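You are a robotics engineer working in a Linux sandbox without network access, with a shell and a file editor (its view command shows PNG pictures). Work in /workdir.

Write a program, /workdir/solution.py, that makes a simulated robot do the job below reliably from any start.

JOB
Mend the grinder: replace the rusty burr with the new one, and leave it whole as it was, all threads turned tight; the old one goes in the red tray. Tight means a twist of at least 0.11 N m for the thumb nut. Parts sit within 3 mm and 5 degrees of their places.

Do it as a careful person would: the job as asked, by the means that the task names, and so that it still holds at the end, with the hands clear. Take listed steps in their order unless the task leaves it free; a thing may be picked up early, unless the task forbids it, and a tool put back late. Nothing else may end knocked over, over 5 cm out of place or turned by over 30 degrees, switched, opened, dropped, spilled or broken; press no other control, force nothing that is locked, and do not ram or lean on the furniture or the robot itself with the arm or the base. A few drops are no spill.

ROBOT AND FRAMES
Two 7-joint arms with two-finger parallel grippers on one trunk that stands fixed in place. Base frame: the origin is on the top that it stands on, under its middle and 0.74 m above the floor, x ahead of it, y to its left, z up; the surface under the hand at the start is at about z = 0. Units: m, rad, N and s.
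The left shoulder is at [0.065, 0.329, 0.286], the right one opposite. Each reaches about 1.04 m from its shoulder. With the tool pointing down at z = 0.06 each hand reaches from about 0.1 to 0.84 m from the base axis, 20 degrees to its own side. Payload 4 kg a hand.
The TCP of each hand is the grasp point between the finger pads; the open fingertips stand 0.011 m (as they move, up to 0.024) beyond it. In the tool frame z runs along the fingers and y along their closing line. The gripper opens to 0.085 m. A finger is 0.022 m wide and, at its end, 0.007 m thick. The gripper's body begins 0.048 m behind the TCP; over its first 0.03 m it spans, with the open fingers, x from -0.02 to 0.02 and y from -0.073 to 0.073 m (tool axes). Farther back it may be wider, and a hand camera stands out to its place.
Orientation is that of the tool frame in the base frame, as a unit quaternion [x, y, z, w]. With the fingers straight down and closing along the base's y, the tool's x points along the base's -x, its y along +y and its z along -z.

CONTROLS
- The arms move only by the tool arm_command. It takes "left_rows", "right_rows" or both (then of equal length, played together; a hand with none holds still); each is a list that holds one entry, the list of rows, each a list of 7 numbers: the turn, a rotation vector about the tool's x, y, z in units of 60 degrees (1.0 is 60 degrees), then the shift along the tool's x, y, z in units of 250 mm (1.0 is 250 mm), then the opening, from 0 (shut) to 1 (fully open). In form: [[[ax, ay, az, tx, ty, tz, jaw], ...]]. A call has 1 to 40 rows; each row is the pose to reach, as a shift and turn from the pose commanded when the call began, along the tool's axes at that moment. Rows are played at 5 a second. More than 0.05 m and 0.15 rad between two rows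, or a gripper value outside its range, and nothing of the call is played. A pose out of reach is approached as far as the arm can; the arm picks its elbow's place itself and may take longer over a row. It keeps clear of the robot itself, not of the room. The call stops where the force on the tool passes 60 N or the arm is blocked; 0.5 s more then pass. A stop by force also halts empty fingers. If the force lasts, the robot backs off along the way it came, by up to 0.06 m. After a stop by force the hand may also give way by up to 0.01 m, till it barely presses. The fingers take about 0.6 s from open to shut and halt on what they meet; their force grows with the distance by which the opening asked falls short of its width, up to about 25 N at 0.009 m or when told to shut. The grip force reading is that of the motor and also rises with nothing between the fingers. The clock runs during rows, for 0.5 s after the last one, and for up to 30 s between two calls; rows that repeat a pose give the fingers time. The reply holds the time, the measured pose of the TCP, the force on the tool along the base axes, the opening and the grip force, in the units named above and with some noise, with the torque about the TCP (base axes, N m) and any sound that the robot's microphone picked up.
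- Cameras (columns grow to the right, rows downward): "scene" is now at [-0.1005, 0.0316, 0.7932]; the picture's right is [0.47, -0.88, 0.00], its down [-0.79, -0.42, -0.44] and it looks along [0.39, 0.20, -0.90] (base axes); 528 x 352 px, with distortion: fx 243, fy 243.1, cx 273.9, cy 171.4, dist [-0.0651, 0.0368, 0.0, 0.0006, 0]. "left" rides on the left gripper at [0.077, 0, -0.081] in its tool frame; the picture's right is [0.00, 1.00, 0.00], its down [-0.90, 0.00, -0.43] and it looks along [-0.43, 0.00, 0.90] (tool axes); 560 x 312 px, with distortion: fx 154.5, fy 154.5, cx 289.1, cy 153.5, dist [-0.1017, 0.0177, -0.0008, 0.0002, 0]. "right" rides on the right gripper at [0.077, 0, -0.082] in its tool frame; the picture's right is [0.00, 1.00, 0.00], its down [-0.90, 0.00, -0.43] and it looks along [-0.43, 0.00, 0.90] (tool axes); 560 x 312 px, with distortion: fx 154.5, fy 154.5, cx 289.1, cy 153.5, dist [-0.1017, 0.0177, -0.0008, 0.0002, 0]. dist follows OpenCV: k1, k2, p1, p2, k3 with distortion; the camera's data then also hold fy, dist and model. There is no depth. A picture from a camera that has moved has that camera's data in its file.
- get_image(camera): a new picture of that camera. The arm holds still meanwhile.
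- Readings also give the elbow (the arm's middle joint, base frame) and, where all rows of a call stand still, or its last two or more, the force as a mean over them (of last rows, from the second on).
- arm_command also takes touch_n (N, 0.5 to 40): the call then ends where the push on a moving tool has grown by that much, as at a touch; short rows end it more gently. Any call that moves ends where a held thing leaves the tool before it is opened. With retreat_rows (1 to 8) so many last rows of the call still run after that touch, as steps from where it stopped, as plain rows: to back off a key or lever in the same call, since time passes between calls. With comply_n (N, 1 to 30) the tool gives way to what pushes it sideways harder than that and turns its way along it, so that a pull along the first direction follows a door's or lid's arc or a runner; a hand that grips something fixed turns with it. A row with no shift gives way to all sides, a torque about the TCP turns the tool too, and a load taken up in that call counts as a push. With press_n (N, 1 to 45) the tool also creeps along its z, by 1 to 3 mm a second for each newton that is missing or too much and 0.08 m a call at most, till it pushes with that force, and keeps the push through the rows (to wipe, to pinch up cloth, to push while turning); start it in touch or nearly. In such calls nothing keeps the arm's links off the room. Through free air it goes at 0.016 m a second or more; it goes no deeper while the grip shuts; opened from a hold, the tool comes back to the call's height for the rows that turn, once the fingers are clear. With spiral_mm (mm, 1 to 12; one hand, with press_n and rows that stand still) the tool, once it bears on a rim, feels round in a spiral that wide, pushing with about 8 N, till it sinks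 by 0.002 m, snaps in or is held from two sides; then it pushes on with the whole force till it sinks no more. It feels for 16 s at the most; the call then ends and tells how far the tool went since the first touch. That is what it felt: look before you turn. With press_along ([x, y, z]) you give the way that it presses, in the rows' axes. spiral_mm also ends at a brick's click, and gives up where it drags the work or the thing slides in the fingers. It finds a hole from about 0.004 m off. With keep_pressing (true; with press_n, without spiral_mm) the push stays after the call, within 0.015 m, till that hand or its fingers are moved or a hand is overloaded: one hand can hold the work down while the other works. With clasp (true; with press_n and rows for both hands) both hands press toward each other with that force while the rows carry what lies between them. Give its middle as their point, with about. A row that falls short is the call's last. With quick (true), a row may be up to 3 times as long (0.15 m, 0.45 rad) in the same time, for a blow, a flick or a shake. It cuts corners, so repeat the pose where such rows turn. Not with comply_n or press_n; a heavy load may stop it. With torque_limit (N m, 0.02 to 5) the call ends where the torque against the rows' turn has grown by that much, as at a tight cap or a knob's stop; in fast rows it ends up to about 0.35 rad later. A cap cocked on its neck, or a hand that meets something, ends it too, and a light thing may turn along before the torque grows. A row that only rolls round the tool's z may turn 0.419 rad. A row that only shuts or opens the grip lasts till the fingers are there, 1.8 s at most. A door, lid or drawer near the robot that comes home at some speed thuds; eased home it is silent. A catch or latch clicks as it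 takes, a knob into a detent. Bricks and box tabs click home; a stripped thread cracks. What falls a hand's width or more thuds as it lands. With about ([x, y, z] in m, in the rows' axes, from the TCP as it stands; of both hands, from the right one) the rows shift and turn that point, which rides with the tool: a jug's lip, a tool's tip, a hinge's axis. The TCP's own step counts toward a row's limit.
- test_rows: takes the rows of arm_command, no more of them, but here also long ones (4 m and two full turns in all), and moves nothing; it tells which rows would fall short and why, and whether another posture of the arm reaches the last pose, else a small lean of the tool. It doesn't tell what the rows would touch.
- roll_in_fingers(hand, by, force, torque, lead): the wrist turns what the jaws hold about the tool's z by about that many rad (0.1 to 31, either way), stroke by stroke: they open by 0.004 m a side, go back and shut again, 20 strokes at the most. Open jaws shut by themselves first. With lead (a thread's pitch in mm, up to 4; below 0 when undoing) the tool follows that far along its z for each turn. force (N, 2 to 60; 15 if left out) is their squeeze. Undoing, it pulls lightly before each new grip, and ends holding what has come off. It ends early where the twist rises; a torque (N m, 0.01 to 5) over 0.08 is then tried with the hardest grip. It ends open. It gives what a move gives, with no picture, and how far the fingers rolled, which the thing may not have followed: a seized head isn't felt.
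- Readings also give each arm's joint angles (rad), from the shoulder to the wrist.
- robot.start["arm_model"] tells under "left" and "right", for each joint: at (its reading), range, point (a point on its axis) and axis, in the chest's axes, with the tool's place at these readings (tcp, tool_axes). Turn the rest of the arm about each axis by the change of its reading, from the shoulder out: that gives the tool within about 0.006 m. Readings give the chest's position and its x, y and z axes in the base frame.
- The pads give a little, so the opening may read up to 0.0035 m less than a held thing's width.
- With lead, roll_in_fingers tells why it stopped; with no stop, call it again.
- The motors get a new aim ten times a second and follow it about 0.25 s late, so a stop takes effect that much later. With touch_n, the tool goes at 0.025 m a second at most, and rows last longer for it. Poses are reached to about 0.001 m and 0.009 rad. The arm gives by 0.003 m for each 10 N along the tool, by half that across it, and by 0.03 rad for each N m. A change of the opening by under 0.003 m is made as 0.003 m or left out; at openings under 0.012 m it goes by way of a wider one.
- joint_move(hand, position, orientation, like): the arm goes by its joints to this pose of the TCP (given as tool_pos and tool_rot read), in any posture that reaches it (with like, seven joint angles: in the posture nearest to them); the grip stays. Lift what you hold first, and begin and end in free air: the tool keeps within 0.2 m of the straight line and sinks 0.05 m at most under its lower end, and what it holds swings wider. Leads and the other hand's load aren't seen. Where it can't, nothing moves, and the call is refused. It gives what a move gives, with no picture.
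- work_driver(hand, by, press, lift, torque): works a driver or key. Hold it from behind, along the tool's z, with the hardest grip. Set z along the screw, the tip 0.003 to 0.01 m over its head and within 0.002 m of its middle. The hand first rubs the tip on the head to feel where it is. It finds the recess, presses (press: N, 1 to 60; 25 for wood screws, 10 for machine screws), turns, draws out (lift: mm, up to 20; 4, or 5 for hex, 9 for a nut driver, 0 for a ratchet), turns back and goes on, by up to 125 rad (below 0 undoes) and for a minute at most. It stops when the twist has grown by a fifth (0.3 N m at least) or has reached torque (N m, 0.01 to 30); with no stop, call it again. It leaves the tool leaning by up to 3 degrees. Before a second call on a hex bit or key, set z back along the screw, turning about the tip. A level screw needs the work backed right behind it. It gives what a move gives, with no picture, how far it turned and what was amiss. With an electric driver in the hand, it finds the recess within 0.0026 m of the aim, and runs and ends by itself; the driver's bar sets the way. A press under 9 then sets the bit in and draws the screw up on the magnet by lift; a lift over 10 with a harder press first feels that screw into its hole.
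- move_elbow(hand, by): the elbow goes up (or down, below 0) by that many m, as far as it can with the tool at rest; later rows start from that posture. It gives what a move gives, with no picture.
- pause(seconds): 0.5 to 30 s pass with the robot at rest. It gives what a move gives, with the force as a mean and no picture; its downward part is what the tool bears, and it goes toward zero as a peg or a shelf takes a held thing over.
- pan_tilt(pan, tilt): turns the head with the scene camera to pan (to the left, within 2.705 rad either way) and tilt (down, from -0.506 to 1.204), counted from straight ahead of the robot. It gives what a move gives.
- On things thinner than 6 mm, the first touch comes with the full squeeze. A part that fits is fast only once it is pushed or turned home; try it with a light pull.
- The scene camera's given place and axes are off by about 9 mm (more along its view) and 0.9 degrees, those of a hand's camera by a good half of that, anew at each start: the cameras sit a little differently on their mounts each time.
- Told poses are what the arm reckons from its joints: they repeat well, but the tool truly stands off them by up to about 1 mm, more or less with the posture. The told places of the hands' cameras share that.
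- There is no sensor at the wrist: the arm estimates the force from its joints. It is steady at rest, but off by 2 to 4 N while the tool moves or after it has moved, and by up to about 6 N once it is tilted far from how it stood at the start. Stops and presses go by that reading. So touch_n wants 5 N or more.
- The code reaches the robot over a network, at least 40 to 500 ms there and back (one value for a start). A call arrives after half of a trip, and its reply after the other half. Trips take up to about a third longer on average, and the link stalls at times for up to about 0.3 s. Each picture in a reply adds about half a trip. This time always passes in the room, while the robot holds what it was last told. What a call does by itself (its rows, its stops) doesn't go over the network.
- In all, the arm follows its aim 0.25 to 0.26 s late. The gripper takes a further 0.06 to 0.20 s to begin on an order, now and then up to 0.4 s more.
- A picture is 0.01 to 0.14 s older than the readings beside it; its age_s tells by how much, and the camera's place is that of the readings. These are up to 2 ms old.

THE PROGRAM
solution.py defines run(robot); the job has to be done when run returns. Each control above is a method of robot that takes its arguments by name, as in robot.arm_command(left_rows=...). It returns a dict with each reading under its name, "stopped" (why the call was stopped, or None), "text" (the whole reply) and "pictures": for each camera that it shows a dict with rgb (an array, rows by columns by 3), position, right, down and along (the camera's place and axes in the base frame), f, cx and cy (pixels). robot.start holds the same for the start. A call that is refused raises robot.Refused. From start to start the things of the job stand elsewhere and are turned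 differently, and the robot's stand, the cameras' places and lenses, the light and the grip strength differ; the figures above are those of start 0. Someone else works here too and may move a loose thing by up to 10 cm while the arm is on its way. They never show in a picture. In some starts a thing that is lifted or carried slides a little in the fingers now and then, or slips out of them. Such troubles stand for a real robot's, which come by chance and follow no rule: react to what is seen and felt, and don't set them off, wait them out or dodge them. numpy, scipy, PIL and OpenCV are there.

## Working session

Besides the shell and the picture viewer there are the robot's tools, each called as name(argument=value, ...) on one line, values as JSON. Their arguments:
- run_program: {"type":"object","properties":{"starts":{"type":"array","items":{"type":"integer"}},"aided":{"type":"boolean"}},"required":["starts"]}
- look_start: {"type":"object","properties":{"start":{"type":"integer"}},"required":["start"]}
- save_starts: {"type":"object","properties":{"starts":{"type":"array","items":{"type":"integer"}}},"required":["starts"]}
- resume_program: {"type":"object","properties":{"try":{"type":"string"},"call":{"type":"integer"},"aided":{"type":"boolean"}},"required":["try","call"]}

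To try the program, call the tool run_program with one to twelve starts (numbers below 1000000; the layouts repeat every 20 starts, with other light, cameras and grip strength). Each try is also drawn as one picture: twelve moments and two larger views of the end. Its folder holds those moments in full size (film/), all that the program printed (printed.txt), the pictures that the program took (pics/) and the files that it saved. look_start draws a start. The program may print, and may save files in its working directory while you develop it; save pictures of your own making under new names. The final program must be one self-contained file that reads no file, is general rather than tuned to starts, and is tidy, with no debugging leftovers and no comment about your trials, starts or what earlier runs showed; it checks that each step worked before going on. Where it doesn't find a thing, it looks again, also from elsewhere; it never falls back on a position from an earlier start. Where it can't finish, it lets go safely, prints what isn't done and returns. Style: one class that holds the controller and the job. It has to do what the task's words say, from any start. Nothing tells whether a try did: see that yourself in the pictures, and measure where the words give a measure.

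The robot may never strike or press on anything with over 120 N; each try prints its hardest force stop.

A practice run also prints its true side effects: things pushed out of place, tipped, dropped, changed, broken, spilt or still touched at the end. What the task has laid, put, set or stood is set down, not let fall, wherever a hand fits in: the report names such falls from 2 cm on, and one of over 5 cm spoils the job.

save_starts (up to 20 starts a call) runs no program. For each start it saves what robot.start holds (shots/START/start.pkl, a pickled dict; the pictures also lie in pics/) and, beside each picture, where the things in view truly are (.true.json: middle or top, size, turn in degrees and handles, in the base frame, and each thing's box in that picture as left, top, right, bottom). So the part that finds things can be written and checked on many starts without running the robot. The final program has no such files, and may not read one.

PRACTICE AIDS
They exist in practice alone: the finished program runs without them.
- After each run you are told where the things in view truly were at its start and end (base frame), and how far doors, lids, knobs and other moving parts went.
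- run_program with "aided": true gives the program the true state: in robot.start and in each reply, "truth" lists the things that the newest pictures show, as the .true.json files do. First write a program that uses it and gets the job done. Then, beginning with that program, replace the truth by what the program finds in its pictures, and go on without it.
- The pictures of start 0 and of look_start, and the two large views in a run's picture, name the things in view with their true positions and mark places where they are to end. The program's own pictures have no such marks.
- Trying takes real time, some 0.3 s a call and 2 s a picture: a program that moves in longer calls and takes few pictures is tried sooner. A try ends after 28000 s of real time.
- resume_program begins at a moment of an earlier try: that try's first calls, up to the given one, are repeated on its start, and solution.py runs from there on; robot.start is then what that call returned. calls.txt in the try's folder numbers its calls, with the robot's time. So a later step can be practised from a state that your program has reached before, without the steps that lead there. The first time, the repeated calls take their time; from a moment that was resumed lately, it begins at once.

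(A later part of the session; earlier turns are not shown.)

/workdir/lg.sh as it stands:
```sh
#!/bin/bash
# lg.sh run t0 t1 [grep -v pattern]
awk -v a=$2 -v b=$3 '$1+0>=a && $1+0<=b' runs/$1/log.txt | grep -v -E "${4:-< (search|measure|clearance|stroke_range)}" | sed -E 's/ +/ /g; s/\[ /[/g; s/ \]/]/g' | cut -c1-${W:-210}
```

run_program(starts=[1,4,12,5,8,10,3,7,9,11,13,14], aided=true)

```text
start 1: the program ran to its end; ended at 427 s after 190 calls; force stops 0; side effects: none; picture: runs/024_start1/film.png
truly, at the start (base frame, m): coffee grinder middle [0.555, 0.092, 0.079], turned -160.0 degrees; grounds drawer middle [0.548, 0.111, 0.031], turned -160.0 degrees; new burr middle [0.225, 0.065, 0.022], turned -58.0 degrees; mill hopper middle [0.555, 0.092, 0.097], turned -160.0 degrees; hopper cover middle [0.555, 0.092, 0.125], turned -160.0 degrees; mill crank middle [0.515, 0.077, 0.153], turned -160.0 degrees; thumb nut middle [0.555, 0.092, 0.157], turned -160.0 degrees; scrap tray top [0.806, 0.065, 0.004], turned -153.0 degrees; mill leaflet middle [0.565, -0.266, 0.133], turned -162.0 degrees; spares tray middle [0.225, 0.065, 0.006], turned -148.0 degrees
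truly, at the end (base frame, m): coffee grinder middle [0.555, 0.092, 0.079], turned -160.0 degrees; grounds drawer middle [0.548, 0.111, 0.031], turned -160.0 degrees; new burr middle [0.225, 0.065, 0.022], turned -58.0 degrees; mill hopper middle [0.555, 0.092, 0.097], turned -160.0 degrees; hopper cover middle [0.555, 0.092, 0.125], turned -160.0 degrees; mill crank middle [0.489, 0.372, 0.008], turned 162.0 degrees; thumb nut middle [0.398, -0.049, 0.01], turned -61.0 degrees; scrap tray top [0.806, 0.065, 0.004], turned -153.0 degrees; spares tray middle [0.225, 0.065, 0.006], turned -148.0 degrees
dropped thumb nut; looking for it
dropped crank; looking for it
 419.0 HUNT crank [0.526 0.353 2.827] 0.0 tilt 180 true ([0.489, 0.372, 0.008], 166)
Stopped: the crank lies out of reach. Not done: take off the crank; take off the cover; take off the hopper; take off the ring burr; put the rusty burr in the red tray; put in the new burr; put back the ring burr; put back the hopper; put back the cover; put back the crank; screw the thumb nut tight.
 426.8 end; cpu 84 right

start 4: the program ran to its end; ended at 976 s after 484 calls; force stops 0; side effects: mill crank was dropped, not set down; mill ring was dropped, not set down; mill rusty was dropped, not set down; mill hopper was dropped, not set down; mill cover was dropped, not set down; mill burr was dropped, not set down; picture: runs/024_start4/film.png
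truly, at the start (base frame, m): coffee grinder middle [0.168, -0.088, 0.079], turned -104.0 degrees; grounds drawer middle [0.148, -0.083, 0.031], turned -104.0 degrees; new burr middle [0.31, -0.364, 0.022], turned 31.0 degrees; mill hopper middle [0.168, -0.088, 0.097], turned -104.0 degrees; hopper cover middle [0.168, -0.088, 0.125], turned -104.0 degrees; mill crank middle [0.158, -0.129, 0.153], turned -104.0 degrees; thumb nut middle [0.168, -0.088, 0.157], turned -104.0 degrees; scrap tray top [0.211, 0.281, 0.004], turned -105.0 degrees; mill leaflet middle [0.614, -0.063, 0.133], turned -106.0 degrees; spares tray middle [0.31, -0.364, 0.006], turned -59.0 degrees
truly, at the end (base frame, m): coffee grinder middle [0.167, -0.087, 0.079], turned -103.0 degrees; grounds drawer middle [0.147, -0.083, 0.031], turned -103.0 degrees; mill hopper middle [0.167, -0.087, 0.097], turned 12.0 degrees; hopper cover middle [0.167, -0.088, 0.124], turned -39.0 degrees; mill crank middle [0.157, -0.129, 0.153], turned -105.0 degrees; thumb nut middle [0.167, -0.087, 0.157], turned -5.0 degrees; rusty burr middle [0.212, 0.281, 0.022], turned -120.0 degrees; scrap tray top [0.211, 0.281, 0.004], turned -105.0 degrees; spares tray middle [0.31, -0.364, 0.006], turned -59.0 degrees
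dropped thumb nut; looking for it
dropped crank; looking for it
dropped cover; looking for it
 355.6 forced across
dropped hopper; looking for it
dropped ring burr; looking for it
dropped rusty burr; looking for it
dropped new burr; looking for it
The grinder is mended.
 975.8 end; cpu 82 right

start 12: the program ran to its end; ended at 558 s after 243 calls; force stops 0; side effects: scrap tray was pushed out of place; picture: runs/024_start12/film.png
truly, at the start (base frame, m): coffee grinder middle [0.372, -0.058, 0.079], turned -101.0 degrees; grounds drawer middle [0.352, -0.054, 0.031], turned -101.0 degrees; new burr middle [0.279, -0.377, 0.022], turned -28.0 degrees; mill hopper middle [0.372, -0.058, 0.097], turned -101.0 degrees; hopper cover middle [0.372, -0.058, 0.125], turned -101.0 degrees; mill crank middle [0.364, -0.1, 0.153], turned -101.0 degrees; thumb nut middle [0.372, -0.058, 0.157], turned -101.0 degrees; scrap tray top [0.228, 0.24, 0.004], turned -80.0 degrees; mill leaflet middle [0.588, -0.181, 0.133], turned -85.0 degrees; red tray middle [0.228, 0.24, 0.013], turned -80.0 degrees; spares tray middle [0.279, -0.377, 0.006], turned -118.0 degrees
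truly, at the end (base frame, m): coffee grinder middle [0.372, -0.058, 0.079], turned -101.0 degrees; grounds drawer middle [0.353, -0.054, 0.031], turned -101.0 degrees; new burr middle [0.279, -0.377, 0.022], turned -28.0 degrees; mill hopper middle [0.372, -0.058, 0.097], turned -101.0 degrees; hopper cover middle [0.372, -0.058, 0.125], turned -101.0 degrees; mill crank middle [0.363, -0.101, 0.149], turned -101.0 degrees; thumb nut middle [0.175, 0.014, 0.01], turned -64.0 degrees; scrap tray top [0.238, -0.048, 0.027], turned 162.0 degrees; red tray middle [0.235, -0.047, 0.035], turned 162.0 degrees
the thumb nut has left the fingers; looking for it
Stopped: the thumb nut can't be gripped. Not done: take off the thumb nut; take off the crank; take off the cover; take off the hopper; take off the ring burr; put the rusty burr in the red tray; put in the new burr; put back the ring burr; put back the hopper; put back the cover; put back the crank; screw the thumb nut tight.
 558.2 end; cpu 54 right

start 5: the program ran to its end; ended at 1236 s after 580 calls; force stops 11, the hardest at 81 N; side effects: mill cover was dropped, not set down; mill hopper was dropped, not set down; mill crank was dropped, not set down; mill nut was dropped, not set down; mill ring was dropped, not set down; picture: runs/024_start5/film.png
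truly, at the start (base frame, m): coffee grinder middle [0.216, -0.001, 0.079], turned -63.0 degrees; grounds drawer middle [0.198, -0.01, 0.031], turned -63.0 degrees; new burr middle [0.245, -0.29, 0.022], turned 32.0 degrees; mill hopper middle [0.216, -0.001, 0.097], turned -63.0 degrees; hopper cover middle [0.216, -0.001, 0.125], turned -63.0 degrees; mill crank middle [0.235, -0.039, 0.153], turned -63.0 degrees; thumb nut middle [0.216, -0.001, 0.157], turned -63.0 degrees; scrap tray top [0.281, 0.295, 0.004], turned -66.0 degrees; mill leaflet middle [0.567, -0.054, 0.133], turned -102.0 degrees; spares tray middle [0.245, -0.29, 0.006], turned -58.0 degrees; red tray middle [0.281, 0.295, 0.013], turned -66.0 degrees
truly, at the end (base frame, m): coffee grinder middle [0.305, -0.062, 0.079], turned -63.0 degrees; grounds drawer middle [0.286, -0.07, 0.031], turned -63.0 degrees; new burr middle [0.244, -0.29, 0.022], turned 31.0 degrees; ring burr middle [0.399, 0.01, 0.012], turned -11.0 degrees; mill hopper middle [0.1, -0.189, 0.023], turned -22.0 degrees; mill crank middle [0.379, 0.131, 0.017], turned -101.0 degrees; thumb nut middle [0.318, -0.172, 0.01], turned 44.0 degrees; rusty burr middle [0.304, -0.061, 0.08], turned -71.0 degrees; scrap tray top [0.28, 0.297, 0.004], turned -65.0 degrees; red tray middle [0.28, 0.297, 0.013], turned -65.0 degrees
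dropped thumb nut; looking for it
dropped crank; looking for it
dropped cover; looking for it
 364.9 forced across
 384.9 HUNT cover [ 0.156 -0.148  0.   ] 0.0 tilt 0 true ([0.16, -0.137, 0.012], 0)
 514.6 WARN left hand out of reach, approached as far as the arm can: row 4 (row 4: the arm would meet the other arm; short by 0.01 m and 0.0 rad)
dropped hopper; looking for it
dropped ring burr; looking for it
dropped rusty burr; looking for it
 716.2 HUNT rusty burr [ 0.264 -0.055  6.178] 0.0 tilt 109 true ([0.322, -0.095, 0.088], 8)
 833.9 HUNT rusty burr [ 0.287 -0.156  1.623] 0.0 tilt 109 true ([0.317, -0.083, 0.087], 7)
 953.8 HUNT rusty burr [ 0.331 -0.048  0.   ] 0.0 tilt 0 true ([0.305, -0.062, 0.08], 0)
1052.6 HUNT rusty burr [-0.116 -0.16   0.209] 0.0 tilt 109 true ([0.304, -0.061, 0.08], 0)
1232.7 HUNT rusty burr [-0.118 -0.361  2.88 ] 0.0 tilt 109 true ([0.304, -0.061, 0.08], 0)
Stopped: the rusty burr lies out of reach. Not done: put the rusty burr in the red tray; put in the new burr; put back the ring burr; put back the hopper; put back the cover; put back the crank; screw the thumb nut tight.
1235.6 end; cpu 196 right

start 8: the program ran to its end; ended at 1339 s after 565 calls; force stops 0; side effects: mill crank was dropped, not set down; mill rusty was dropped, not set down; mill ring was dropped, not set down; mill hopper was dropped, not set down; mill cover was dropped, not set down; mill nut was dropped, not set down; picture: runs/024_start8/film.png
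truly, at the start (base frame, m): coffee grinder middle [0.373, -0.087, 0.079], turned -144.0 degrees; grounds drawer middle [0.361, -0.07, 0.031], turned -144.0 degrees; new burr middle [0.247, -0.315, 0.022], turned 36.0 degrees; mill hopper middle [0.373, -0.087, 0.097], turned -144.0 degrees; hopper cover middle [0.373, -0.087, 0.125], turned -144.0 degrees; mill crank middle [0.339, -0.112, 0.153], turned -144.0 degrees; thumb nut middle [0.373, -0.087, 0.157], turned -144.0 degrees; scrap tray top [0.344, 0.286, 0.004], turned -112.0 degrees; mill leaflet middle [0.624, 0.019, 0.133], turned -102.0 degrees; spares tray middle [0.247, -0.315, 0.006], turned -54.0 degrees; red tray middle [0.344, 0.286, 0.013], turned -112.0 degrees
truly, at the end (base frame, m): coffee grinder middle [0.373, -0.087, 0.079], turned -144.0 degrees; grounds drawer middle [0.362, -0.07, 0.031], turned -144.0 degrees; mill hopper middle [0.374, -0.086, 0.097], turned -55.0 degrees; hopper cover middle [0.374, -0.087, 0.124], turned -162.0 degrees; mill crank middle [0.339, -0.111, 0.153], turned -145.0 degrees; thumb nut middle [0.373, -0.087, 0.157], turned 91.0 degrees; rusty burr middle [0.345, 0.284, 0.022], turned -94.0 degrees; scrap tray top [0.344, 0.286, 0.004], turned -112.0 degrees; mill leaflet middle [0.624, 0.019, 0.133], turned -102.0 degrees; spares tray middle [0.247, -0.315, 0.006], turned -54.0 degrees
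dropped thumb nut; looking for it
dropped crank; looking for it
dropped cover; looking for it
 535.8 forced across
dropped hopper; looking for it
the hopper has left the fingers; looking for it
dropped ring burr; looking for it
dropped rusty burr; looking for it
 838.5 HUNT rusty burr [0.389 0.025 0.   ] 0.0 tilt 0 true ([0.387, 0.029, 0.024], 21)
the rusty burr has left the fingers; looking for it
dropped new burr; looking for it
The grinder is mended.
1338.6 end; cpu 144 left

start 10: the program ran to its end; ended at 1369 s after 593 calls; force stops 0; side effects: mill crank was dropped, not set down; mill ring was dropped, not set down; mill nut was dropped, not set down; mill burr was dropped, not set down; mill cover was dropped, not set down; mill rusty was dropped, not set down; picture: runs/024_start10/film.png
truly, at the start (base frame, m): coffee grinder middle [0.348, -0.088, 0.079], turned -114.0 degrees; grounds drawer middle [0.329, -0.08, 0.031], turned -114.0 degrees; new burr middle [0.309, -0.305, 0.022], turned 23.0 degrees; mill hopper middle [0.348, -0.088, 0.097], turned -114.0 degrees; hopper cover middle [0.348, -0.088, 0.125], turned -114.0 degrees; mill crank middle [0.331, -0.127, 0.153], turned -114.0 degrees; thumb nut middle [0.348, -0.088, 0.157], turned -114.0 degrees; scrap tray top [0.326, 0.28, 0.004], turned -78.0 degrees; mill leaflet middle [0.608, -0.021, 0.133], turned -82.0 degrees; spares tray middle [0.309, -0.305, 0.006], turned -67.0 degrees; red tray middle [0.326, 0.28, 0.013], turned -78.0 degrees
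truly, at the end (base frame, m): coffee grinder middle [0.347, -0.088, 0.079], turned -114.0 degrees; grounds drawer middle [0.329, -0.08, 0.031], turned -114.0 degrees; mill hopper middle [0.347, -0.087, 0.097], turned 178.0 degrees; hopper cover middle [0.348, -0.087, 0.124], turned 153.0 degrees; mill crank middle [0.329, -0.126, 0.153], turned -116.0 degrees; thumb nut middle [0.347, -0.088, 0.157], turned 81.0 degrees; rusty burr middle [0.326, 0.279, 0.022], turned -49.0 degrees; scrap tray top [0.326, 0.28, 0.004], turned -78.0 degrees; mill leaflet middle [0.614, -0.022, 0.133], turned -83.0 degrees; spares tray middle [0.309, -0.305, 0.006], turned -67.0 degrees
dropped thumb nut; looking for it
the thumb nut has left the fingers; looking for it
dropped crank; looking for it
dropped cover; looking for it
 442.2 forced across
dropped hopper; looking for it
dropped ring burr; looking for it
dropped rusty burr; looking for it
 704.6 HUNT rusty burr [0.468 0.052 1.78 ] 0.0 tilt 109 true ([0.487, 0.055, 0.022], 83)
the rusty burr has left the fingers; looking for it
dropped new burr; looking for it
The grinder is mended.
1368.8 end; cpu 126 left

start 3: the program ran to its end; ended at 904 s after 441 calls; force stops 0; side effects: mill burr was dropped, not set down; mill ring was dropped, not set down; mill cover was dropped, not set down; mill nut was dropped, not set down; mill rusty was dropped, not set down; mill crank was dropped, not set down; picture: runs/024_start3/film.png
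truly, at the start (base frame, m): coffee grinder middle [0.439, 0.01, 0.079], turned 39.0 degrees; new burr middle [0.755, -0.105, 0.022], turned 116.0 degrees; mill hopper middle [0.439, 0.01, 0.097], turned 39.0 degrees; hopper cover middle [0.439, 0.01, 0.125], turned 39.0 degrees; mill crank middle [0.472, 0.037, 0.153], turned 39.0 degrees; thumb nut middle [0.439, 0.01, 0.157], turned 39.0 degrees; scrap tray top [0.15, 0.006, 0.004], turned -17.0 degrees; mill leaflet middle [0.471, 0.292, 0.133], turned -11.0 degrees; red tray middle [0.15, 0.006, 0.013], turned -17.0 degrees
truly, at the end (base frame, m): coffee grinder middle [0.439, 0.01, 0.079], turned 39.0 degrees; mill hopper middle [0.439, 0.01, 0.097], turned 34.0 degrees; hopper cover middle [0.439, 0.009, 0.124], turned 56.0 degrees; mill crank middle [0.472, 0.036, 0.153], turned 38.0 degrees; thumb nut middle [0.439, 0.01, 0.157], turned 21.0 degrees; rusty burr middle [0.147, 0.006, 0.022], turned -59.0 degrees; scrap tray top [0.15, 0.006, 0.004], turned -17.0 degrees; mill leaflet middle [0.471, 0.292, 0.133], turned -11.0 degrees; red tray middle [0.15, 0.006, 0.013], turned -17.0 degrees; spares tray middle [0.755, -0.105, 0.006], turned 26.0 degrees
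dropped thumb nut; looking for it
dropped crank; looking for it
dropped cover; looking for it
dropped hopper; looking for it
dropped ring burr; looking for it
dropped rusty burr; looking for it
dropped new burr; looking for it
The grinder is mended.
 903.5 end; cpu 84 right

start 7: the program ran to its end; ended at 1060 s after 503 calls; force stops 0; side effects: mill rusty was dropped, not set down; mill crank was dropped, not set down; mill cover was dropped, not set down; mill hopper was dropped, not set down; mill ring was dropped, not set down; mill burr was dropped, not set down; picture: runs/024_start7/film.png
truly, at the start (base frame, m): coffee grinder middle [0.565, 0.106, 0.079], turned 152.0 degrees; new burr middle [0.199, 0.071, 0.022], turned -86.0 degrees; mill hopper middle [0.565, 0.106, 0.097], turned 152.0 degrees; hopper cover middle [0.565, 0.106, 0.125], turned 152.0 degrees; mill crank middle [0.527, 0.126, 0.153], turned 152.0 degrees; thumb nut middle [0.565, 0.106, 0.157], turned 152.0 degrees; scrap tray top [0.742, 0.108, 0.004], turned 176.0 degrees; mill leaflet middle [0.533, -0.199, 0.133], turned 170.0 degrees; spares tray middle [0.199, 0.071, 0.006], turned -176.0 degrees
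truly, at the end (base frame, m): coffee grinder middle [0.565, 0.106, 0.079], turned 152.0 degrees; grounds drawer middle [0.574, 0.124, 0.031], turned 152.0 degrees; mill hopper middle [0.565, 0.106, 0.097], turned 106.0 degrees; hopper cover middle [0.565, 0.107, 0.124], turned 117.0 degrees; mill crank middle [0.527, 0.126, 0.153], turned 151.0 degrees; thumb nut middle [0.565, 0.106, 0.157], turned -160.0 degrees; rusty burr middle [0.742, 0.106, 0.022], turned 87.0 degrees; scrap tray top [0.742, 0.108, 0.004], turned 176.0 degrees; red tray middle [0.742, 0.108, 0.013], turned 176.0 degrees; mill leaflet middle [0.533, -0.199, 0.133], turned 170.0 degrees
dropped thumb nut; looking for it
dropped crank; looking for it
dropped cover; looking for it
dropped hopper; looking for it
dropped ring burr; looking for it
dropped rusty burr; looking for it
dropped new burr; looking for it
The grinder is mended.
1060.2 end; cpu 121 left

start 9: the program ran to its end; ended at 303 s after 134 calls; force stops 0; side effects: mill nut on the floor; picture: runs/024_start9/film.png
truly, at the start (base frame, m): coffee grinder middle [0.517, 0.111, 0.079], turned -173.0 degrees; grounds drawer middle [0.515, 0.131, 0.031], turned -173.0 degrees; new burr middle [0.214, 0.047, 0.022], turned -120.0 degrees; mill hopper middle [0.517, 0.111, 0.097], turned -173.0 degrees; hopper cover middle [0.517, 0.111, 0.125], turned -173.0 degrees; mill crank middle [0.475, 0.106, 0.153], turned -173.0 degrees; thumb nut middle [0.517, 0.111, 0.157], turned -173.0 degrees; scrap tray top [0.713, 0.121, 0.004], turned 146.0 degrees; mill leaflet middle [0.583, -0.195, 0.133], turned -175.0 degrees; spares tray middle [0.214, 0.047, 0.006], turned 150.0 degrees
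truly, at the end (base frame, m): coffee grinder middle [0.517, 0.111, 0.079], turned -173.0 degrees; grounds drawer middle [0.515, 0.131, 0.031], turned -173.0 degrees; new burr middle [0.214, 0.047, 0.022], turned -120.0 degrees; mill hopper middle [0.517, 0.111, 0.097], turned -173.0 degrees; hopper cover middle [0.517, 0.111, 0.125], turned -173.0 degrees; mill crank middle [0.473, 0.106, 0.149], turned -173.0 degrees; scrap tray top [0.713, 0.121, 0.004], turned 146.0 degrees; red tray middle [0.713, 0.121, 0.013], turned 146.0 degrees; mill leaflet middle [0.583, -0.195, 0.133], turned -175.0 degrees
dropped thumb nut; looking for it
Stopped: the thumb nut is nowhere to be seen. Not done: take off the thumb nut; take off the crank; take off the cover; take off the hopper; take off the ring burr; put the rusty burr in the red tray; put in the new burr; put back the ring burr; put back the hopper; put back the cover; put back the crank; screw the thumb nut tight.
 302.7 end; cpu 33 right

start 11: the program ran to its end; ended at 1175 s after 557 calls; force stops 0; side effects: mill ring was dropped, not set down; mill crank was dropped, not set down; mill hopper was dropped, not set down; mill burr was dropped, not set down; mill nut was dropped, not set down; mill cover was dropped, not set down; picture: runs/024_start11/film.png
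truly, at the start (base frame, m): coffee grinder middle [0.161, -0.037, 0.079], turned -64.0 degrees; grounds drawer middle [0.143, -0.046, 0.031], turned -64.0 degrees; new burr middle [0.259, -0.334, 0.022], turned 4.0 degrees; mill hopper middle [0.161, -0.037, 0.097], turned -64.0 degrees; hopper cover middle [0.161, -0.037, 0.125], turned -64.0 degrees; mill crank middle [0.18, -0.075, 0.153], turned -64.0 degrees; thumb nut middle [0.161, -0.037, 0.157], turned -64.0 degrees; scrap tray top [0.213, 0.236, 0.004], turned -117.0 degrees; mill leaflet middle [0.604, -0.079, 0.133], turned -102.0 degrees; spares tray middle [0.259, -0.334, 0.006], turned -86.0 degrees
truly, at the end (base frame, m): coffee grinder middle [0.161, -0.036, 0.079], turned -64.0 degrees; grounds drawer middle [0.143, -0.045, 0.031], turned -64.0 degrees; hopper cover middle [0.162, -0.036, 0.127], turned -125.0 degrees; mill crank middle [0.175, -0.077, 0.155], turned -72.0 degrees; thumb nut middle [0.161, -0.036, 0.16], turned 156.0 degrees; rusty burr middle [0.216, 0.236, 0.022], turned -47.0 degrees; scrap tray top [0.213, 0.237, 0.004], turned -117.0 degrees; red tray middle [0.213, 0.237, 0.013], turned -117.0 degrees; spares tray middle [0.259, -0.335, 0.006], turned -87.0 degrees
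dropped thumb nut; looking for it
dropped crank; looking for it
dropped cover; looking for it
 472.0 forced across
dropped hopper; looking for it
dropped ring burr; looking for it
 684.1 HUNT ring burr [ 0.297 -0.186  0.   ] 0.0 tilt 0 true ([0.294, -0.185, 0.012], 180)
dropped rusty burr; looking for it
dropped new burr; looking for it
The grinder is mended.
1174.7 end; cpu 155 left

start 13: the program ran to its end; ended at 649 s after 319 calls; force stops 0; side effects: mill nut was dropped, not set down; mill cover was dropped, not set down; mill ring was dropped, not set down; mill crank was dropped, not set down; mill hopper was dropped, not set down; picture: runs/024_start13/film.png
truly, at the start (base frame, m): coffee grinder middle [0.252, -0.04, 0.079], turned -57.0 degrees; grounds drawer middle [0.235, -0.051, 0.031], turned -57.0 degrees; new burr middle [0.279, -0.286, 0.022], turned 23.0 degrees; mill hopper middle [0.252, -0.04, 0.097], turned -57.0 degrees; hopper cover middle [0.252, -0.04, 0.125], turned -57.0 degrees; mill crank middle [0.275, -0.076, 0.153], turned -57.0 degrees; thumb nut middle [0.252, -0.04, 0.157], turned -57.0 degrees; scrap tray top [0.289, 0.302, 0.004], turned -110.0 degrees; mill leaflet middle [0.5, 0.185, 0.133], turned -94.0 degrees; spares tray middle [0.279, -0.286, 0.006], turned -67.0 degrees; red tray middle [0.289, 0.302, 0.013], turned -110.0 degrees
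truly, at the end (base frame, m): coffee grinder middle [0.252, -0.04, 0.079], turned -57.0 degrees; grounds drawer middle [0.235, -0.051, 0.031], turned -57.0 degrees; new burr middle [0.279, -0.286, 0.022], turned 23.0 degrees; ring burr middle [0.112, 0.131, 0.026], turned -48.0 degrees; mill hopper middle [0.381, -0.409, 0.023], turned -101.0 degrees; hopper cover middle [0.46, -0.309, 0.012], turned -89.0 degrees; mill crank middle [0.42, -0.169, 0.017], turned 116.0 degrees; thumb nut middle [0.16, 0.15, 0.01], turned 3.0 degrees; rusty burr middle [0.252, -0.04, 0.08], turned -57.0 degrees; scrap tray top [0.289, 0.302, 0.004], turned -110.0 degrees
dropped thumb nut; looking for it
dropped crank; looking for it
dropped cover; looking for it
 294.5 forced across
dropped hopper; looking for it
dropped ring burr; looking for it
 537.6 HUNT ring burr [-0.033  0.06   0.367] 0.0 tilt 90 true ([0.112, 0.131, 0.026], 90)
 573.9 WARN left hand out of reach, approached as far as the arm can: row 8 (row 8: the arm would meet the robot's body; short by 0.005 m and 0.0 rad)
 613.3 WARN left hand out of reach, approached as far as the arm can: row 15 (row 15: the arm would meet the other arm; short by 0.011 m and 0.0 rad)
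 614.1 WARN left hand out of reach, approached as far as the arm can: row 1 (row 1: the arm would meet the other arm; short by 0.04 m and 0.0 rad)
Stopped: the ring burr is nowhere to be seen. Not done: take off the ring burr; put the rusty burr in the red tray; put in the new burr; put back the ring burr; put back the hopper; put back the cover; put back the crank; screw the thumb nut tight.
 649.0 end; cpu 95 left

start 14: the program ran to its end; ended at 315 s after 134 calls; force stops 0; side effects: none; picture: runs/024_start14/film.png
truly, at the start (base frame, m): coffee grinder middle [0.088, 0.143, 0.079], turned -101.0 degrees; grounds drawer middle [0.068, 0.147, 0.031], turned -101.0 degrees; new burr middle [0.276, -0.219, 0.022], turned 10.0 degrees; mill hopper middle [0.088, 0.143, 0.097], turned -101.0 degrees; hopper cover middle [0.088, 0.143, 0.125], turned -101.0 degrees; mill crank middle [0.079, 0.101, 0.153], turned -101.0 degrees; thumb nut middle [0.088, 0.143, 0.157], turned -101.0 degrees; scrap tray top [0.308, 0.339, 0.004], turned -123.0 degrees; mill leaflet middle [0.537, -0.002, 0.133], turned -73.0 degrees; red tray middle [0.308, 0.339, 0.013], turned -123.0 degrees
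truly, at the end (base frame, m): coffee grinder middle [0.088, 0.143, 0.079], turned -101.0 degrees; grounds drawer middle [0.068, 0.147, 0.031], turned -101.0 degrees; new burr middle [0.276, -0.219, 0.022], turned 10.0 degrees; mill hopper middle [0.088, 0.143, 0.097], turned -101.0 degrees; hopper cover middle [0.088, 0.143, 0.125], turned -101.0 degrees; mill crank middle [0.237, 0.235, 0.008], turned -136.0 degrees; thumb nut middle [0.301, 0.009, 0.01], turned 177.0 degrees; scrap tray top [0.308, 0.339, 0.004], turned -123.0 degrees; red tray middle [0.308, 0.339, 0.013], turned -123.0 degrees; mill leaflet middle [0.539, -0.001, 0.133], turned -73.0 degrees
dropped thumb nut; looking for it
dropped crank; looking for it
Stopped: the crank lies out of reach. Not done: take off the crank; take off the cover; take off the hopper; take off the ring burr; put the rusty burr in the red tray; put in the new burr; put back the ring burr; put back the hopper; put back the cover; put back the crank; screw the thumb nut tight.
 315.1 end; cpu 57 left
```

```bash
cd /workdir; for s in 1 14; do grep -E "PINCH|HUNT crank|fetch_across" runs/024_start$s/log.txt | tail -5 | sed -E 's/ +/ /g' | cut -c1-160; done; echo; W=200 ./lg.sh 024_start12 120 600 | grep -E "HUNT|PINCH|< seize|> recover|> set_right|fetch_across|PART|LOAD|< take_up|free_spot" | head -60
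```

```text
 372.9 HUNT crank [0.533 0.358 2.827] 0.0 tilt 180 true ([0.489, 0.372, 0.008], 166)
 372.9 PINCH 0
 372.9 > fetch_across (crank) 
 419.0 HUNT crank [0.526 0.353 2.827] 0.0 tilt 180 true ([0.489, 0.372, 0.008], 166)
 419.0 PINCH 0
 267.8 HUNT crank [0.269 0.268 3.927] 0.0 tilt 180 true ([0.237, 0.235, 0.008], 166)
 267.8 PINCH 0
 267.8 > fetch_across (crank) 
 301.2 HUNT crank [0.268 0.271 3.875] 0.0 tilt 180 true ([0.237, 0.235, 0.008], 166)
 301.2 PINCH 0

 170.0 < free_spot ([0.18 0.07 5.6336], 5.6336)
 172.4 > recover (thumb nut) 
 179.7 HUNT thumb nut [0.207 0.157 4.869] 0.0 tilt 90 true ([0.198, 0.155, 0.014], 90)
 179.7 > set_right (thumb nut) 
 179.7 PINCH 10 6.7 [0.1896 0.154 0.0269 6.4403 -0.4363] lean 0.79 w 0.026
 194.1 < seize False
 201.5 HUNT thumb nut [0.208 0.157 4.817] 0.0 tilt 90 true ([0.198, 0.155, 0.014], 90)
 201.5 > set_right (thumb nut) 
 201.5 PINCH 10 10.6 [0.1899 0.1551 0.0269 6.3879 -0.4363] lean 0.79 w 0.026
 220.0 < seize True
 222.6 < free_spot ([0.38 0.19 5.7688], 5.7688)
 245.7 HUNT thumb nut [0.386 0.183 0.] 0.0 tilt 0 true ([0.387, 0.183, 0.01], 0)
 249.6 PART thumb nut 4.953702432011591 [0.3868 0.1828 0.] err mm [-0.2 -0.2] tilt 0 deg -46.0
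 254.6 < seize False
 256.3 < take_upright False
 256.3 > set_right (thumb nut) 
 256.3 PINCH 144 0.1 [0.3868 0.1828 0.026 3.6652 -0.] lean 0.00 w 0.026
 270.8 < seize False
 276.9 HUNT thumb nut [0.387 0.183 0.] 0.0 tilt 0 true ([0.387, 0.183, 0.01], 0)
 282.0 PART thumb nut 2.3523997386666196 [0.3874 0.1831 -0.] err mm [0.4 0.1] tilt 0 deg -46.0
 287.3 < seize False
 289.1 < take_upright False
 289.1 > set_right (thumb nut) 
 289.1 PINCH 143 1.1 [0.3874 0.1831 0.026 6.1087 0.] lean 0.00 w 0.026
 312.8 < seize True
 315.4 < free_spot ([0.18 0.07 5.6336], 5.6336)
 330.3 HUNT thumb nut [0.18 0.069 0.] 0.0 tilt 0 true ([0.18, 0.069, 0.01], 0)
 333.3 PART thumb nut 4.833254931404705 [0.1803 0.0688 0.] err mm [0.3 -0.2] tilt 0 deg -12.0
 337.9 < seize False
 339.0 < take_upright False
 339.0 > set_right (thumb nut) 
 339.0 PINCH 171 0.2 [0.1803 0.0688 0.026 3.3161 -0.] lean 0.00 w 0.026
 352.7 < seize False
 360.9 HUNT thumb nut [0.18 0.068 0.] 0.0 tilt 0 true ([0.18, 0.068, 0.01], 0)
 367.0 PART thumb nut 2.2324357956769605 [0.1801 0.0674 -0.] err mm [0.1 -0.6] tilt 0 deg -9.0
 372.4 < seize False
 373.3 < take_upright False
 373.3 > set_right (thumb nut) 
 373.3 PINCH 171 1.2 [0.1801 0.0674 0.026 5.7596 0.] lean 0.00 w 0.026
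 401.1 < seize True
 403.9 < free_spot ([0.18 0.01 4.3876], 4.3876)
 419.6 HUNT thumb nut [0.177 0.013 0.] 0.0 tilt 0 true ([0.177, 0.013, 0.01], 0)
 422.1 PART thumb nut 4.399153245443818 [0.1771 0.0129 0.] err mm [0.1 -0.1] tilt 0 deg 64.0
 428.1 < seize False
 429.1 < take_upright False
 429.1 > set_right (thumb nut) 
 429.1 PINCH 157 0.4 [0.1771 0.0129 0.026 2.9671 -0.] lean 0.00 w 0.026
 446.7 < seize False
 455.8 HUNT thumb nut [0.176 0.013 0.] 0.0 tilt 0 true ([0.177, 0.013, 0.01], 0)
 462.3 PART thumb nut 5.3999846271671466 [0.1767 0.0127 0.] err mm [-0.3 -0.3] tilt 0 deg 64.0
 469.1 < seize False
 470.1 < take_upright False
 470.1 > set_right (thumb nut) 
 470.1 PINCH 157 0.8 [0.1798 0.0133 0.0263 6.4577 0.2094] lean 0.21 w 0.026
 483.3 < seize False
 491.0 HUNT thumb nut [0.174 0.013 0.] 0.0 tilt 0 true ([0.175, 0.014, 0.01], 0)
 499.0 PART thumb nut 2.006600217025025 [0.1749 0.0134 0.] err mm [-0.1 -0.6] tilt 0 deg 64.0
 503.6 < seize False
 504.6 < take_upright False
 504.6 > set_right (thumb nut) 
```

```bash
cd /workdir; W=230 ./lg.sh 024_start5 640 720 | grep -v -E "look [0-9]|look_down|< lower" | head -70
```

```text
 643.1 @ [0.23 -0.1892 0.2593 1.4376 0.] ok F [0.5 0.7 -0.8] gap 0.0346 q [1.18 0.61 -0.14 1.16 0.09 1.38 0.39] 
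 643.1 IDENT rusty burr near [0.221 -0.253] 0.48 [0.284 -0.16 1.78] z0.000 t109 ; 0.47 [0.415 -0.108 5.707] z0.000 t109 ; 0.47 [0.391 -0.106 0.] z0.000 t0 TRUE ([0.322, -0.095, 0.088], 8, -76.0, [0.067, 0.108])
 645.9 @ [0.3469 -0.1679 0.2606 1.8226 0.5] ok F [-3.2 1. 0.4] gap 0.0346 q [0.83 0.39 -0.18 1.66 -0.17 0.64 0.46] 
 645.9 IDENT rusty burr near [0.394 -0.353] 0.25 [0.511 -0.143 4.765] z0.000 t109 ; 0.24 [0.688 -0.273 3.927] z0.000 t109 ; 0.23 [0.501 -0.136 0.] z0.000 t0 TRUE ([0.322, -0.095, 0.088], 8, -76.0, [0.067, 0.108])
 649.0 @ [0.4435 -0.1087 0.2604 2.2825 0.5] ok F [-1.8 1.3 1.5] gap 0.0346 q [0.89 0.38 0.06 1.67 -0.05 0.6 0.05] 
 649.0 IDENT rusty burr near [0.568 -0.253] 0.35 [0.488 -0.102 6.126] z0.000 t109 ; 0.33 [0.476 -0.159 2.88] z0.000 t109 ; 0.31 [0.486 -0.117 0.] z0.000 t0 TRUE ([0.322, -0.095, 0.088], 8, -76.0, [0.067, 0.108])
 649.0 IDENT rusty burr near [0.394 -0.153] 0.52 [0.355 -0.037 2.042] z0.000 t109 ; 0.50 [0.367 -0.034 0.] z0.000 t0 ; 0.48 [0.404 -0.131 0.] z0.000 t0 TRUE ([0.322, -0.095, 0.088], 8, -76.0, [0.067, 0.108])
 659.1 @ [0.3481 0.0326 0.11 1.8692 0.] ok F [0.9 0.2 -0.2] gap 0.0346 q [0.79 0.51 -0.02 1.9 0.02 0.73 0.46] 
 659.1 IDENT rusty burr near [0.362 -0.034 0.018] 0.45 [0.296 -0.106 0.105] z0.000 t109 ; 0.38 [0.277 -0.112 0.] z0.000 t0 ; 0.38 [0.36 -0.039 0.] z0.000 t0 TRUE ([0.322, -0.095, 0.088], 8, -76.0, [0.067, 0.108])
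 664.5 @ [0.2861 -0.1009 0.1458 1.8349 0.0401] NO F [-1.7 2.2 4.2] gap 0.0346 q [1.12 0.55 -0.02 1.67 0.1 0.87 0.11] goal [0.2817 -0.0937 0.11 1.8201 0.] stopped in row 11 (left hand): the force on the tool passed its limit at 63 
 664.5 > swing_to ([0.2817 -0.0937 0.11 1.8201 0.]) 
 665.7 @ [0.2887 -0.0999 0.2542 1.8349 0.0401] ok F [-2.4 0.3 -1.8] gap 0.0346 q [1. 0.44 -0.09 1.46 0.01 1.21 0.22] 
 666.6 < joint_move True
 666.6 @ [0.2814 -0.0936 0.2545 1.8201 0.] ok F [-1.2 0.2 0.] gap 0.0346 q [1.07 0.44 -0.02 1.46 0.01 1.24 0.23] 
 668.3 @ [0.2873 -0.0998 0.1467 1.8346 0.0398] NO F [-2.6 0.6 4.4] gap 0.0346 q [1.12 0.55 -0. 1.67 0.08 0.87 0.14] goal [0.2817 -0.0937 0.11 1.8201 0.] stopped in row 4 (left hand): the force on the tool passed its limit at 64 N 
 668.3 > swing_to ([0.2817 -0.0937 0.11 1.8201 0.]) 
 669.5 @ [0.2881 -0.0984 0.2545 1.8346 0.0398] ok F [-0.5 1.5 -1.4] gap 0.0346 q [1.02 0.44 -0.06 1.47 0. 1.2 0.23] 
 670.4 < joint_move True
 670.4 @ [0.2821 -0.0937 0.2546 1.8201 0.] ok F [0.4 -0.2 -0.2] gap 0.0346 q [1.07 0.44 -0.03 1.46 0.01 1.24 0.23] 
 671.8 @ [0.2848 -0.0988 0.1448 1.8348 0.043] NO F [-6.1 11.1 60.5] gap 0.0358 q [1.12 0.55 -0. 1.68 0.08 0.86 0.14] goal [0.2817 -0.0937 0.11 1.8201 0.] left joints allow a turn about the tool's z of: [3.665, -4.189] | stops so f
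 671.8 > swing_to ([0.2817 -0.0937 0.11 1.8201 0.]) 
 673.1 @ [0.2893 -0.0964 0.2197 1.8235 -0.0038] NO F [-0.6 0.2 -0.6] gap 0.0346 q [1. 0.5 -0.06 1.48 -0.04 1.18 0.28] goal [0.2848 -0.0988 0.255 1.8348 0.043] left joints allow a turn about the tool's z of: [3.665, -4.189] | stops
 674.1 < joint_move True
 674.1 @ [0.2821 -0.0939 0.2555 1.8201 0.] ok F [-0.2 1.6 -0.4] gap 0.0346 q [1.05 0.45 -0.05 1.45 0.02 1.24 0.22] 
 675.9 @ [0.2876 -0.1002 0.1466 1.8374 0.0399] NO F [-3.6 0.8 4.4] gap 0.0346 q [1.12 0.55 0.01 1.67 0.07 0.87 0.15] goal [0.2817 -0.0937 0.11 1.8201 0.] stopped in row 4 (left hand): the force on the tool passed its limit at 65 N
 675.9 > swing_to ([0.2817 -0.0937 0.11 1.8201 0.]) 
 677.0 @ [0.2888 -0.0987 0.2531 1.8374 0.0399] ok F [-0.5 1.4 -1.] gap 0.0346 q [1.03 0.44 -0.05 1.47 0. 1.2 0.23] 
 678.0 < joint_move True
 678.0 @ [0.2816 -0.0936 0.2551 1.8201 0.] ok F [0.2 1.5 -0.1] gap 0.0346 q [1.05 0.44 -0.05 1.45 0.02 1.24 0.22] 
 680.0 @ [0.3806 -0.0722 0.1121 2.0059 0.] ok F [3.1 1.7 5.8] gap 0.0346 q [0.91 0.68 0.02 1.55 -0.03 0.92 0.26] 
 680.0 IDENT rusty burr near [0.404 -0.131 0.008] 0.42 [0.371 -0.143 0.] z0.000 t0 ; 0.41 [0.376 -0.136 5.498] z0.000 t109 ; 0.26 [0.474 -0.143 0.] z0.000 t0 TRUE ([0.321, -0.096, 0.088], 8, -77.0, [0.067, 0.109])
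 683.4 @ [0.2559 -0.0679 0.1075 2.2577 0.] ok F [-0.9 0.8 1.9] gap 0.0346 q [1.15 0.56 0.06 1.81 -0.04 0.77 -0.19] 
 683.4 IDENT rusty burr near [0.301 -0.119 0.008] 0.49 [0.321 -0.079 0.] z0.000 t0 ; 0.41 [0.312 -0.084 1.623] z0.000 t109 ; 0.35 [0.269 -0.157 0.] z0.000 t0 TRUE ([0.322, -0.095, 0.088], 8, -77.0, [0.067, 0.108])
 687.8 @ [0.1911 -0.1206 0.11 3.3856 0.] ok F [-0.2 0. 1.1] gap 0.0346 q [1.46 0.61 0.26 1.72 -0.2 0.84 -1.35] 
 687.8 IDENT rusty burr near [0.256 -0.111 0.018] 0.43 [0.259 -0.053 2.356] z0.000 t109 ; 0.37 [0.291 -0.173 6.074] z0.000 t109 ; 0.34 [0.268 -0.046 0.] z0.000 t0 TRUE ([0.322, -0.095, 0.088], 8, -77.0, [0.067, 0.108])
 691.3 @ [0.3051 -0.1418 0.1101 3.1481 0.] ok F [-1. -1.3 1.6] gap 0.0339 q [1.23 0.72 0.23 1.48 -0.18 0.97 -0.95] 
 691.3 IDENT rusty burr near [0.376 -0.145 0.018] 0.48 [0.307 -0.077 4.032] z0.000 t109 ; 0.47 [0.294 -0.064 0.] z0.000 t0 ; 0.43 [0.387 -0.142 0.] z0.000 t0 TRUE ([0.322, -0.095, 0.088], 8, -77.0, [0.067, 0.108])
 696.0 @ [0.2238 -0.1171 0.1103 4.2246 0.] ok F [-0.4 1.1 -0.3] gap 0.0346 q [1.52 0.64 0.46 1.7 -0.35 0.88 -2.] 
 696.0 IDENT rusty burr near [0.252 -0.054 0.018] 0.41 [0.265 -0.067 0.] z0.000 t0 ; 0.41 [0.264 -0.055 6.178] z0.000 t109 TRUE ([0.322, -0.095, 0.088], 8, -77.0, [0.067, 0.108])
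 699.5 @ [0.3332 -0.0876 0.1236 3.4693 0.0004] NO F [2.6 -11.2 19.7] gap 0.0381 q [1.18 0.62 0.31 1.64 -0.25 0.88 -1.1] goal [0.3292 -0.0769 0.11 3.472 0.] left joints allow a turn about the tool's z of: [5.236, -2.618] | stops so
 699.5 > swing_to ([0.3292 -0.0769 0.11 3.472 0.]) 
 700.8 @ [0.33 -0.0809 0.2415 3.4732 0.0017] NO F [-1. 0.6 -0.9] gap 0.0339 q [1.21 0.52 0.35 1.41 -0.16 1.28 -1.18] goal [0.3332 -0.0876 0.255 3.4693 0.0004] left joints allow a turn about the tool's z of: [5.236, -2.618] | stops
 702.5 < joint_move True
 702.5 @ [0.3295 -0.0771 0.2553 3.472 0.] ok F [-0.6 0. 0.2] gap 0.0339 q [0.99 0.47 0. 1.42 -0. 1.26 -1.31] 
 704.0 @ [0.333 -0.0868 0.1242 3.4712 0.] NO F [2.9 -10.8 19.8] gap 0.0371 q [0.98 0.61 -0. 1.63 -0.01 0.86 -1.31] goal [0.3292 -0.0769 0.11 3.472 0.] left joints allow a turn about the tool's z of: [5.236, -2.618] | stops so far:
 704.0 > swing_to ([0.3292 -0.0769 0.11 3.472 0.]) 
 705.3 @ [0.3307 -0.0809 0.2407 3.4692 -0.0017] NO F [-0.4 0.2 -1.3] gap 0.0346 q [1. 0.51 0.01 1.39 0. 1.28 -1.32] goal [0.333 -0.0868 0.255 3.4712 0.] left joints allow a turn about the tool's z of: [5.236, -2.618] | stops so fa
 706.2 < joint_move True
 706.2 @ [0.3293 -0.0768 0.2556 3.472 0.] ok F [-0.2 0.5 -1.3] gap 0.0346 q [0.99 0.46 0.01 1.42 -0. 1.25 -1.31] 
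 707.6 @ [0.3333 -0.0876 0.1237 3.4693 0.] NO F [1.4 -11.3 18.3] gap 0.0381 q [0.98 0.61 0. 1.63 -0.01 0.86 -1.3] goal [0.3292 -0.0769 0.11 3.472 0.] left joints allow a turn about the tool's z of: [5.236, -2.618] | stops so far: 
 707.6 > swing_to ([0.3292 -0.0769 0.11 3.472 0.]) 
 709.0 @ [0.3307 -0.0814 0.2408 3.4732 -0.001] NO F [-0.5 -0.2 -1.1] gap 0.0339 q [1. 0.51 0.02 1.4 0. 1.27 -1.32] goal [0.3333 -0.0876 0.255 3.4693 0.] left joints allow a turn about the tool's z of: [5.236, -2.618] | stops so fa
 709.9 < joint_move True
 709.9 @ [0.3289 -0.0771 0.2549 3.472 0.] ok F [-0.2 -0.2 -0.1] gap 0.0339 q [0.99 0.47 0.01 1.42 -0.01 1.26 -1.31] 
 711.3 @ [0.3335 -0.0866 0.1241 3.4713 -0.0016] NO F [4.4 -9.6 18.5] gap 0.0378 q [0.98 0.61 0. 1.63 -0.02 0.86 -1.3] goal [0.3292 -0.0769 0.11 3.472 0.] left joints allow a turn about the tool's z of: [5.236, -2.618] | stops so f
 711.3 > swing_to ([0.3292 -0.0769 0.11 3.472 0.]) 
 712.7 @ [0.3307 -0.0806 0.2407 3.4712 -0.0007] NO F [-0.5 0.3 -1.5] gap 0.0346 q [1. 0.51 0.02 1.4 -0. 1.26 -1.32] goal [0.3335 -0.0866 0.255 3.4713 -0.0016] left joints allow a turn about the tool's z of: [5.236, -2.618] | stops
 713.6 < joint_move True
 713.6 @ [0.3296 -0.0763 0.2555 3.472 0.] ok F [0.4 -0.6 -0.9] gap 0.0346 q [0.99 0.47 0.02 1.42 -0.01 1.26 -1.31] 
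 716.2 @ [0.4058 0.0391 0.109 3.4335 0.5] ok F [0.7 0.3 -1.1] gap 0.0346 q [1.24 0.56 0.31 2.03 0.67 0.52 -1.86] 
 716.2 IDENT rusty burr near [0.521 0.072 0.018] 0.33 [0.519 0.043 2.251] z0.000 t109 ; 0.29 [0.531 0.038 0.] z0.000 t0 TRUE ([0.322, -0.095, 0.088], 8, -77.0, [0.067, 0.108])
 716.2 HUNT rusty burr [0.264 -0.055 6.178] 0.0 tilt 109 true ([0.322, -0.095, 0.088], 8)
 716.2 > set_right (rusty burr) 
 716.2 PINCH 10 3.3 [0.2603 -0.0936 0.0269 1.4661 -0.4363] lean 0.79 w 0.018
```

```bash
cd /workdir; W=200 ./lg.sh 024_start5 560 640 | grep -v -E "look_down|< lower|IDENT" | sed 's/ q \[[^]]*\]//' | head -60
```

```text
 561.0 @ [0.2201 0.0023 0.0993 1.0066 0.5236] ok F [-1.8 -0.9 1.9] gap 0.0506 
 561.0 < seize True
 561.0 < take_upright True
 561.0 > pull_off (ring burr) 
 564.2 @ [0.2197 0.0024 0.1998 1.0066 0.5236] ok F [-1.3 0.6 -2.1] gap 0.0506 
 564.2 < free_spot ([0.4 0.01 1.5776], 1.5776)
 566.5 @ [0.3513 0.0112 0.2266 1.5776 0.5236] ok F [-2.8 0.6 -0.2] gap 0.0506 
 567.8 @ [0.4388 0.0168 0.2276 1.5776 0.5236] ok F [-1.9 0.7 0.1] gap 0.0570 
 567.8 > recover (ring burr) 
 569.0 @ [0.4386 0.0167 0.2276 1.5776 0.5236] ok F [-1.9 0.7 -0.1] gap 0.0669 
 569.8 @ [0.4386 0.0167 0.2276 1.5776 0.5236] ok F [-1.8 0.7 -0.1] gap 0.0669 
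 569.8 > grasp (ring burr) 
 569.8 > hunt (ring burr) 
 572.4 @ [0.4216 0.0793 0.2608 1.8418 0.] ok F [-1.6 0.3 -0.6] gap 0.0669 
 572.4 look 38 left here [0.4216 0.0793 0.2608 1.8418 0.] joints [0.77 0.36 0.23 1.58 -0.09 1.22 0.78]
 575.4 @ [0.3299 0.0701 0.1093 1.8961 0.] ok F [0.5 0. 0.7] gap 0.0669 
 575.4 look 39 left here [0.3299 0.0701 0.1093 1.8961 0.] joints [0.9 0.44 0.19 2.03 -0.13 0.68 0.61]
 575.4 HUNT ring burr [0.351 0.007 0.] 0.0 tilt 0 true ([0.35, 0.008, 0.012], 0)
 575.4 > take_upright (ring burr) 
 575.4 > locate_part (ring burr) 
 579.5 @ [0.3758 0.0553 0.1123 1.0945 0.5236] ok F [-0.7 -0.1 1.5] gap 0.0669 
 579.5 look 40 left here [0.3758 0.0553 0.1123 1.0945 0.5236] joints [0.12 0.61 -0.31 1.94 -0.53 0.74 2.09]
 579.5 PART ring burr 1.0945346432607115 [0.3509 0.0071 -0.] err mm [0.9 -0.9] tilt 0 deg 39.0
 581.1 @ [0.3529 0.01 0.1114 1.0945 0.5236] ok F [-0.9 1. 1.4] gap 0.0669 
 581.1 > seize (ring burr, [0.3527 0.0106 0.052 1.0945 0.5236], [0.3527 0.0106 0.037 1.0945 0.5236]) 
 584.0 @ [0.3525 0.0111 0.052 1.0945 0.5236] ok F [-1.4 -0.9 3.1] gap 0.0669 
 585.2 @ [0.3534 0.0102 0.0373 1.0945 0.5236] ok F [-1.8 -1.4 1.9] gap 0.0669 
 586.9 @ [0.3533 0.0107 0.0374 1.0945 0.5236] ok F [-1.4 -0.2 2.] gap 0.0499 
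 586.9 < seize True
 586.9 < take_upright True
 586.9 > lay_aside (ring burr) 
 586.9 < free_spot ([0.4 0.01 1.5776], 1.5776)
 590.4 @ [0.399 0.0652 0.1665 1.5776 0.5236] ok F [-0.6 -0.8 0.4] gap 0.0499 
 590.4 look 41 left here [0.399 0.0652 0.1665 1.5776 0.5236] joints [0.14 0.39 -0.22 2.07 -0.73 0.64 1.81]
 590.4 INHAND ring burr ahead -0.3 aside 1.0 foot -0.5 tilt 0 gap 0.0499 
 590.4 < is_bare True
 590.4 > set_down (ring burr, [0.4 0.01 1.5776], 0.0000, 1.5776) 
 592.3 @ [0.4009 0.0135 0.078 1.5776 0.5236] ok F [-1.7 1.7 -0.3] gap 0.0499 
 595.0 @ [0.3993 0.0134 0.0377 1.5777 0.5263] NO F [-1.4 2.5 1.6] gap 0.0499 goal [0.4 0.0139 0.029 1.5776 0.5236] stopped in row 2 (left hand): the force on the
 596.0 @ [0.3996 0.0135 0.0377 1.5777 0.5263] NO F [-1.4 1.8 2.2] gap 0.0499 goal [0.4 0.0139 0.029 1.5776 0.5236] stopped in row 1 (left hand): the force on th
 596.0 < land 0.0047
 597.0 @ [0.3995 0.0134 0.0376 1.5777 0.5263] ok F [-1.6 1.6 2.1] gap 0.0666 
 598.1 @ [0.3997 0.0138 0.1127 1.5777 0.5263] ok F [-1.1 1.4 -0.5] gap 0.0666 
 598.1 done ring burr lay_aside
 598.1 > shift (rusty burr, scrap) 
 598.1 > grasp (rusty burr) 
 598.1 > take_upright (rusty burr) 
 598.1 > locate_mill (rusty burr) 
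 600.7 @ [0.2368 0.0499 0.2395 1.2074 0.5236] ok F [-0.7 -0.6 -0.2] gap 0.0346 
 600.7 look 42 left here [0.2368 0.0499 0.2395 1.2074 0.5236] joints [0.22 0.07 -0.33 2.19 -0.64 0.9 1.8]
 600.7 MILL [0.2177 -0.0011 5.1772] err mm [1.7 -0.1] deg -0.4
 602.6 @ [0.2193 0.0041 0.2398 1.2074 0.5236] ok F [-2.3 -0.2 1.5] gap 0.0346 
 602.6 > seize (rusty burr, [0.2198 0.0045 0.127 1.2074 0.5236], [0.2198 0.0045 0.112 1.2074 0.5236]) 
 607.7 @ [0.2208 0.0052 0.1273 1.2074 0.5236] ok F [-0.9 1. 1.9] gap 0.0346 
 608.9 @ [0.2196 0.0048 0.1115 1.2074 0.5236] ok F [-1.5 -1. 1.7] gap 0.0346 
 609.9 @ [0.2197 0.0049 0.1117 1.2074 0.5236] ok F [-1.4 -0.6 2.1] gap 0.0176 
 609.9 < seize True
 609.9 < take_upright True
 609.9 > pull_off (rusty burr) 
 613.2 @ [0.2193 0.0044 0.2124 1.2074 0.5236] ok F [-0.4 0.2 -9.4] gap 0.0096 
```

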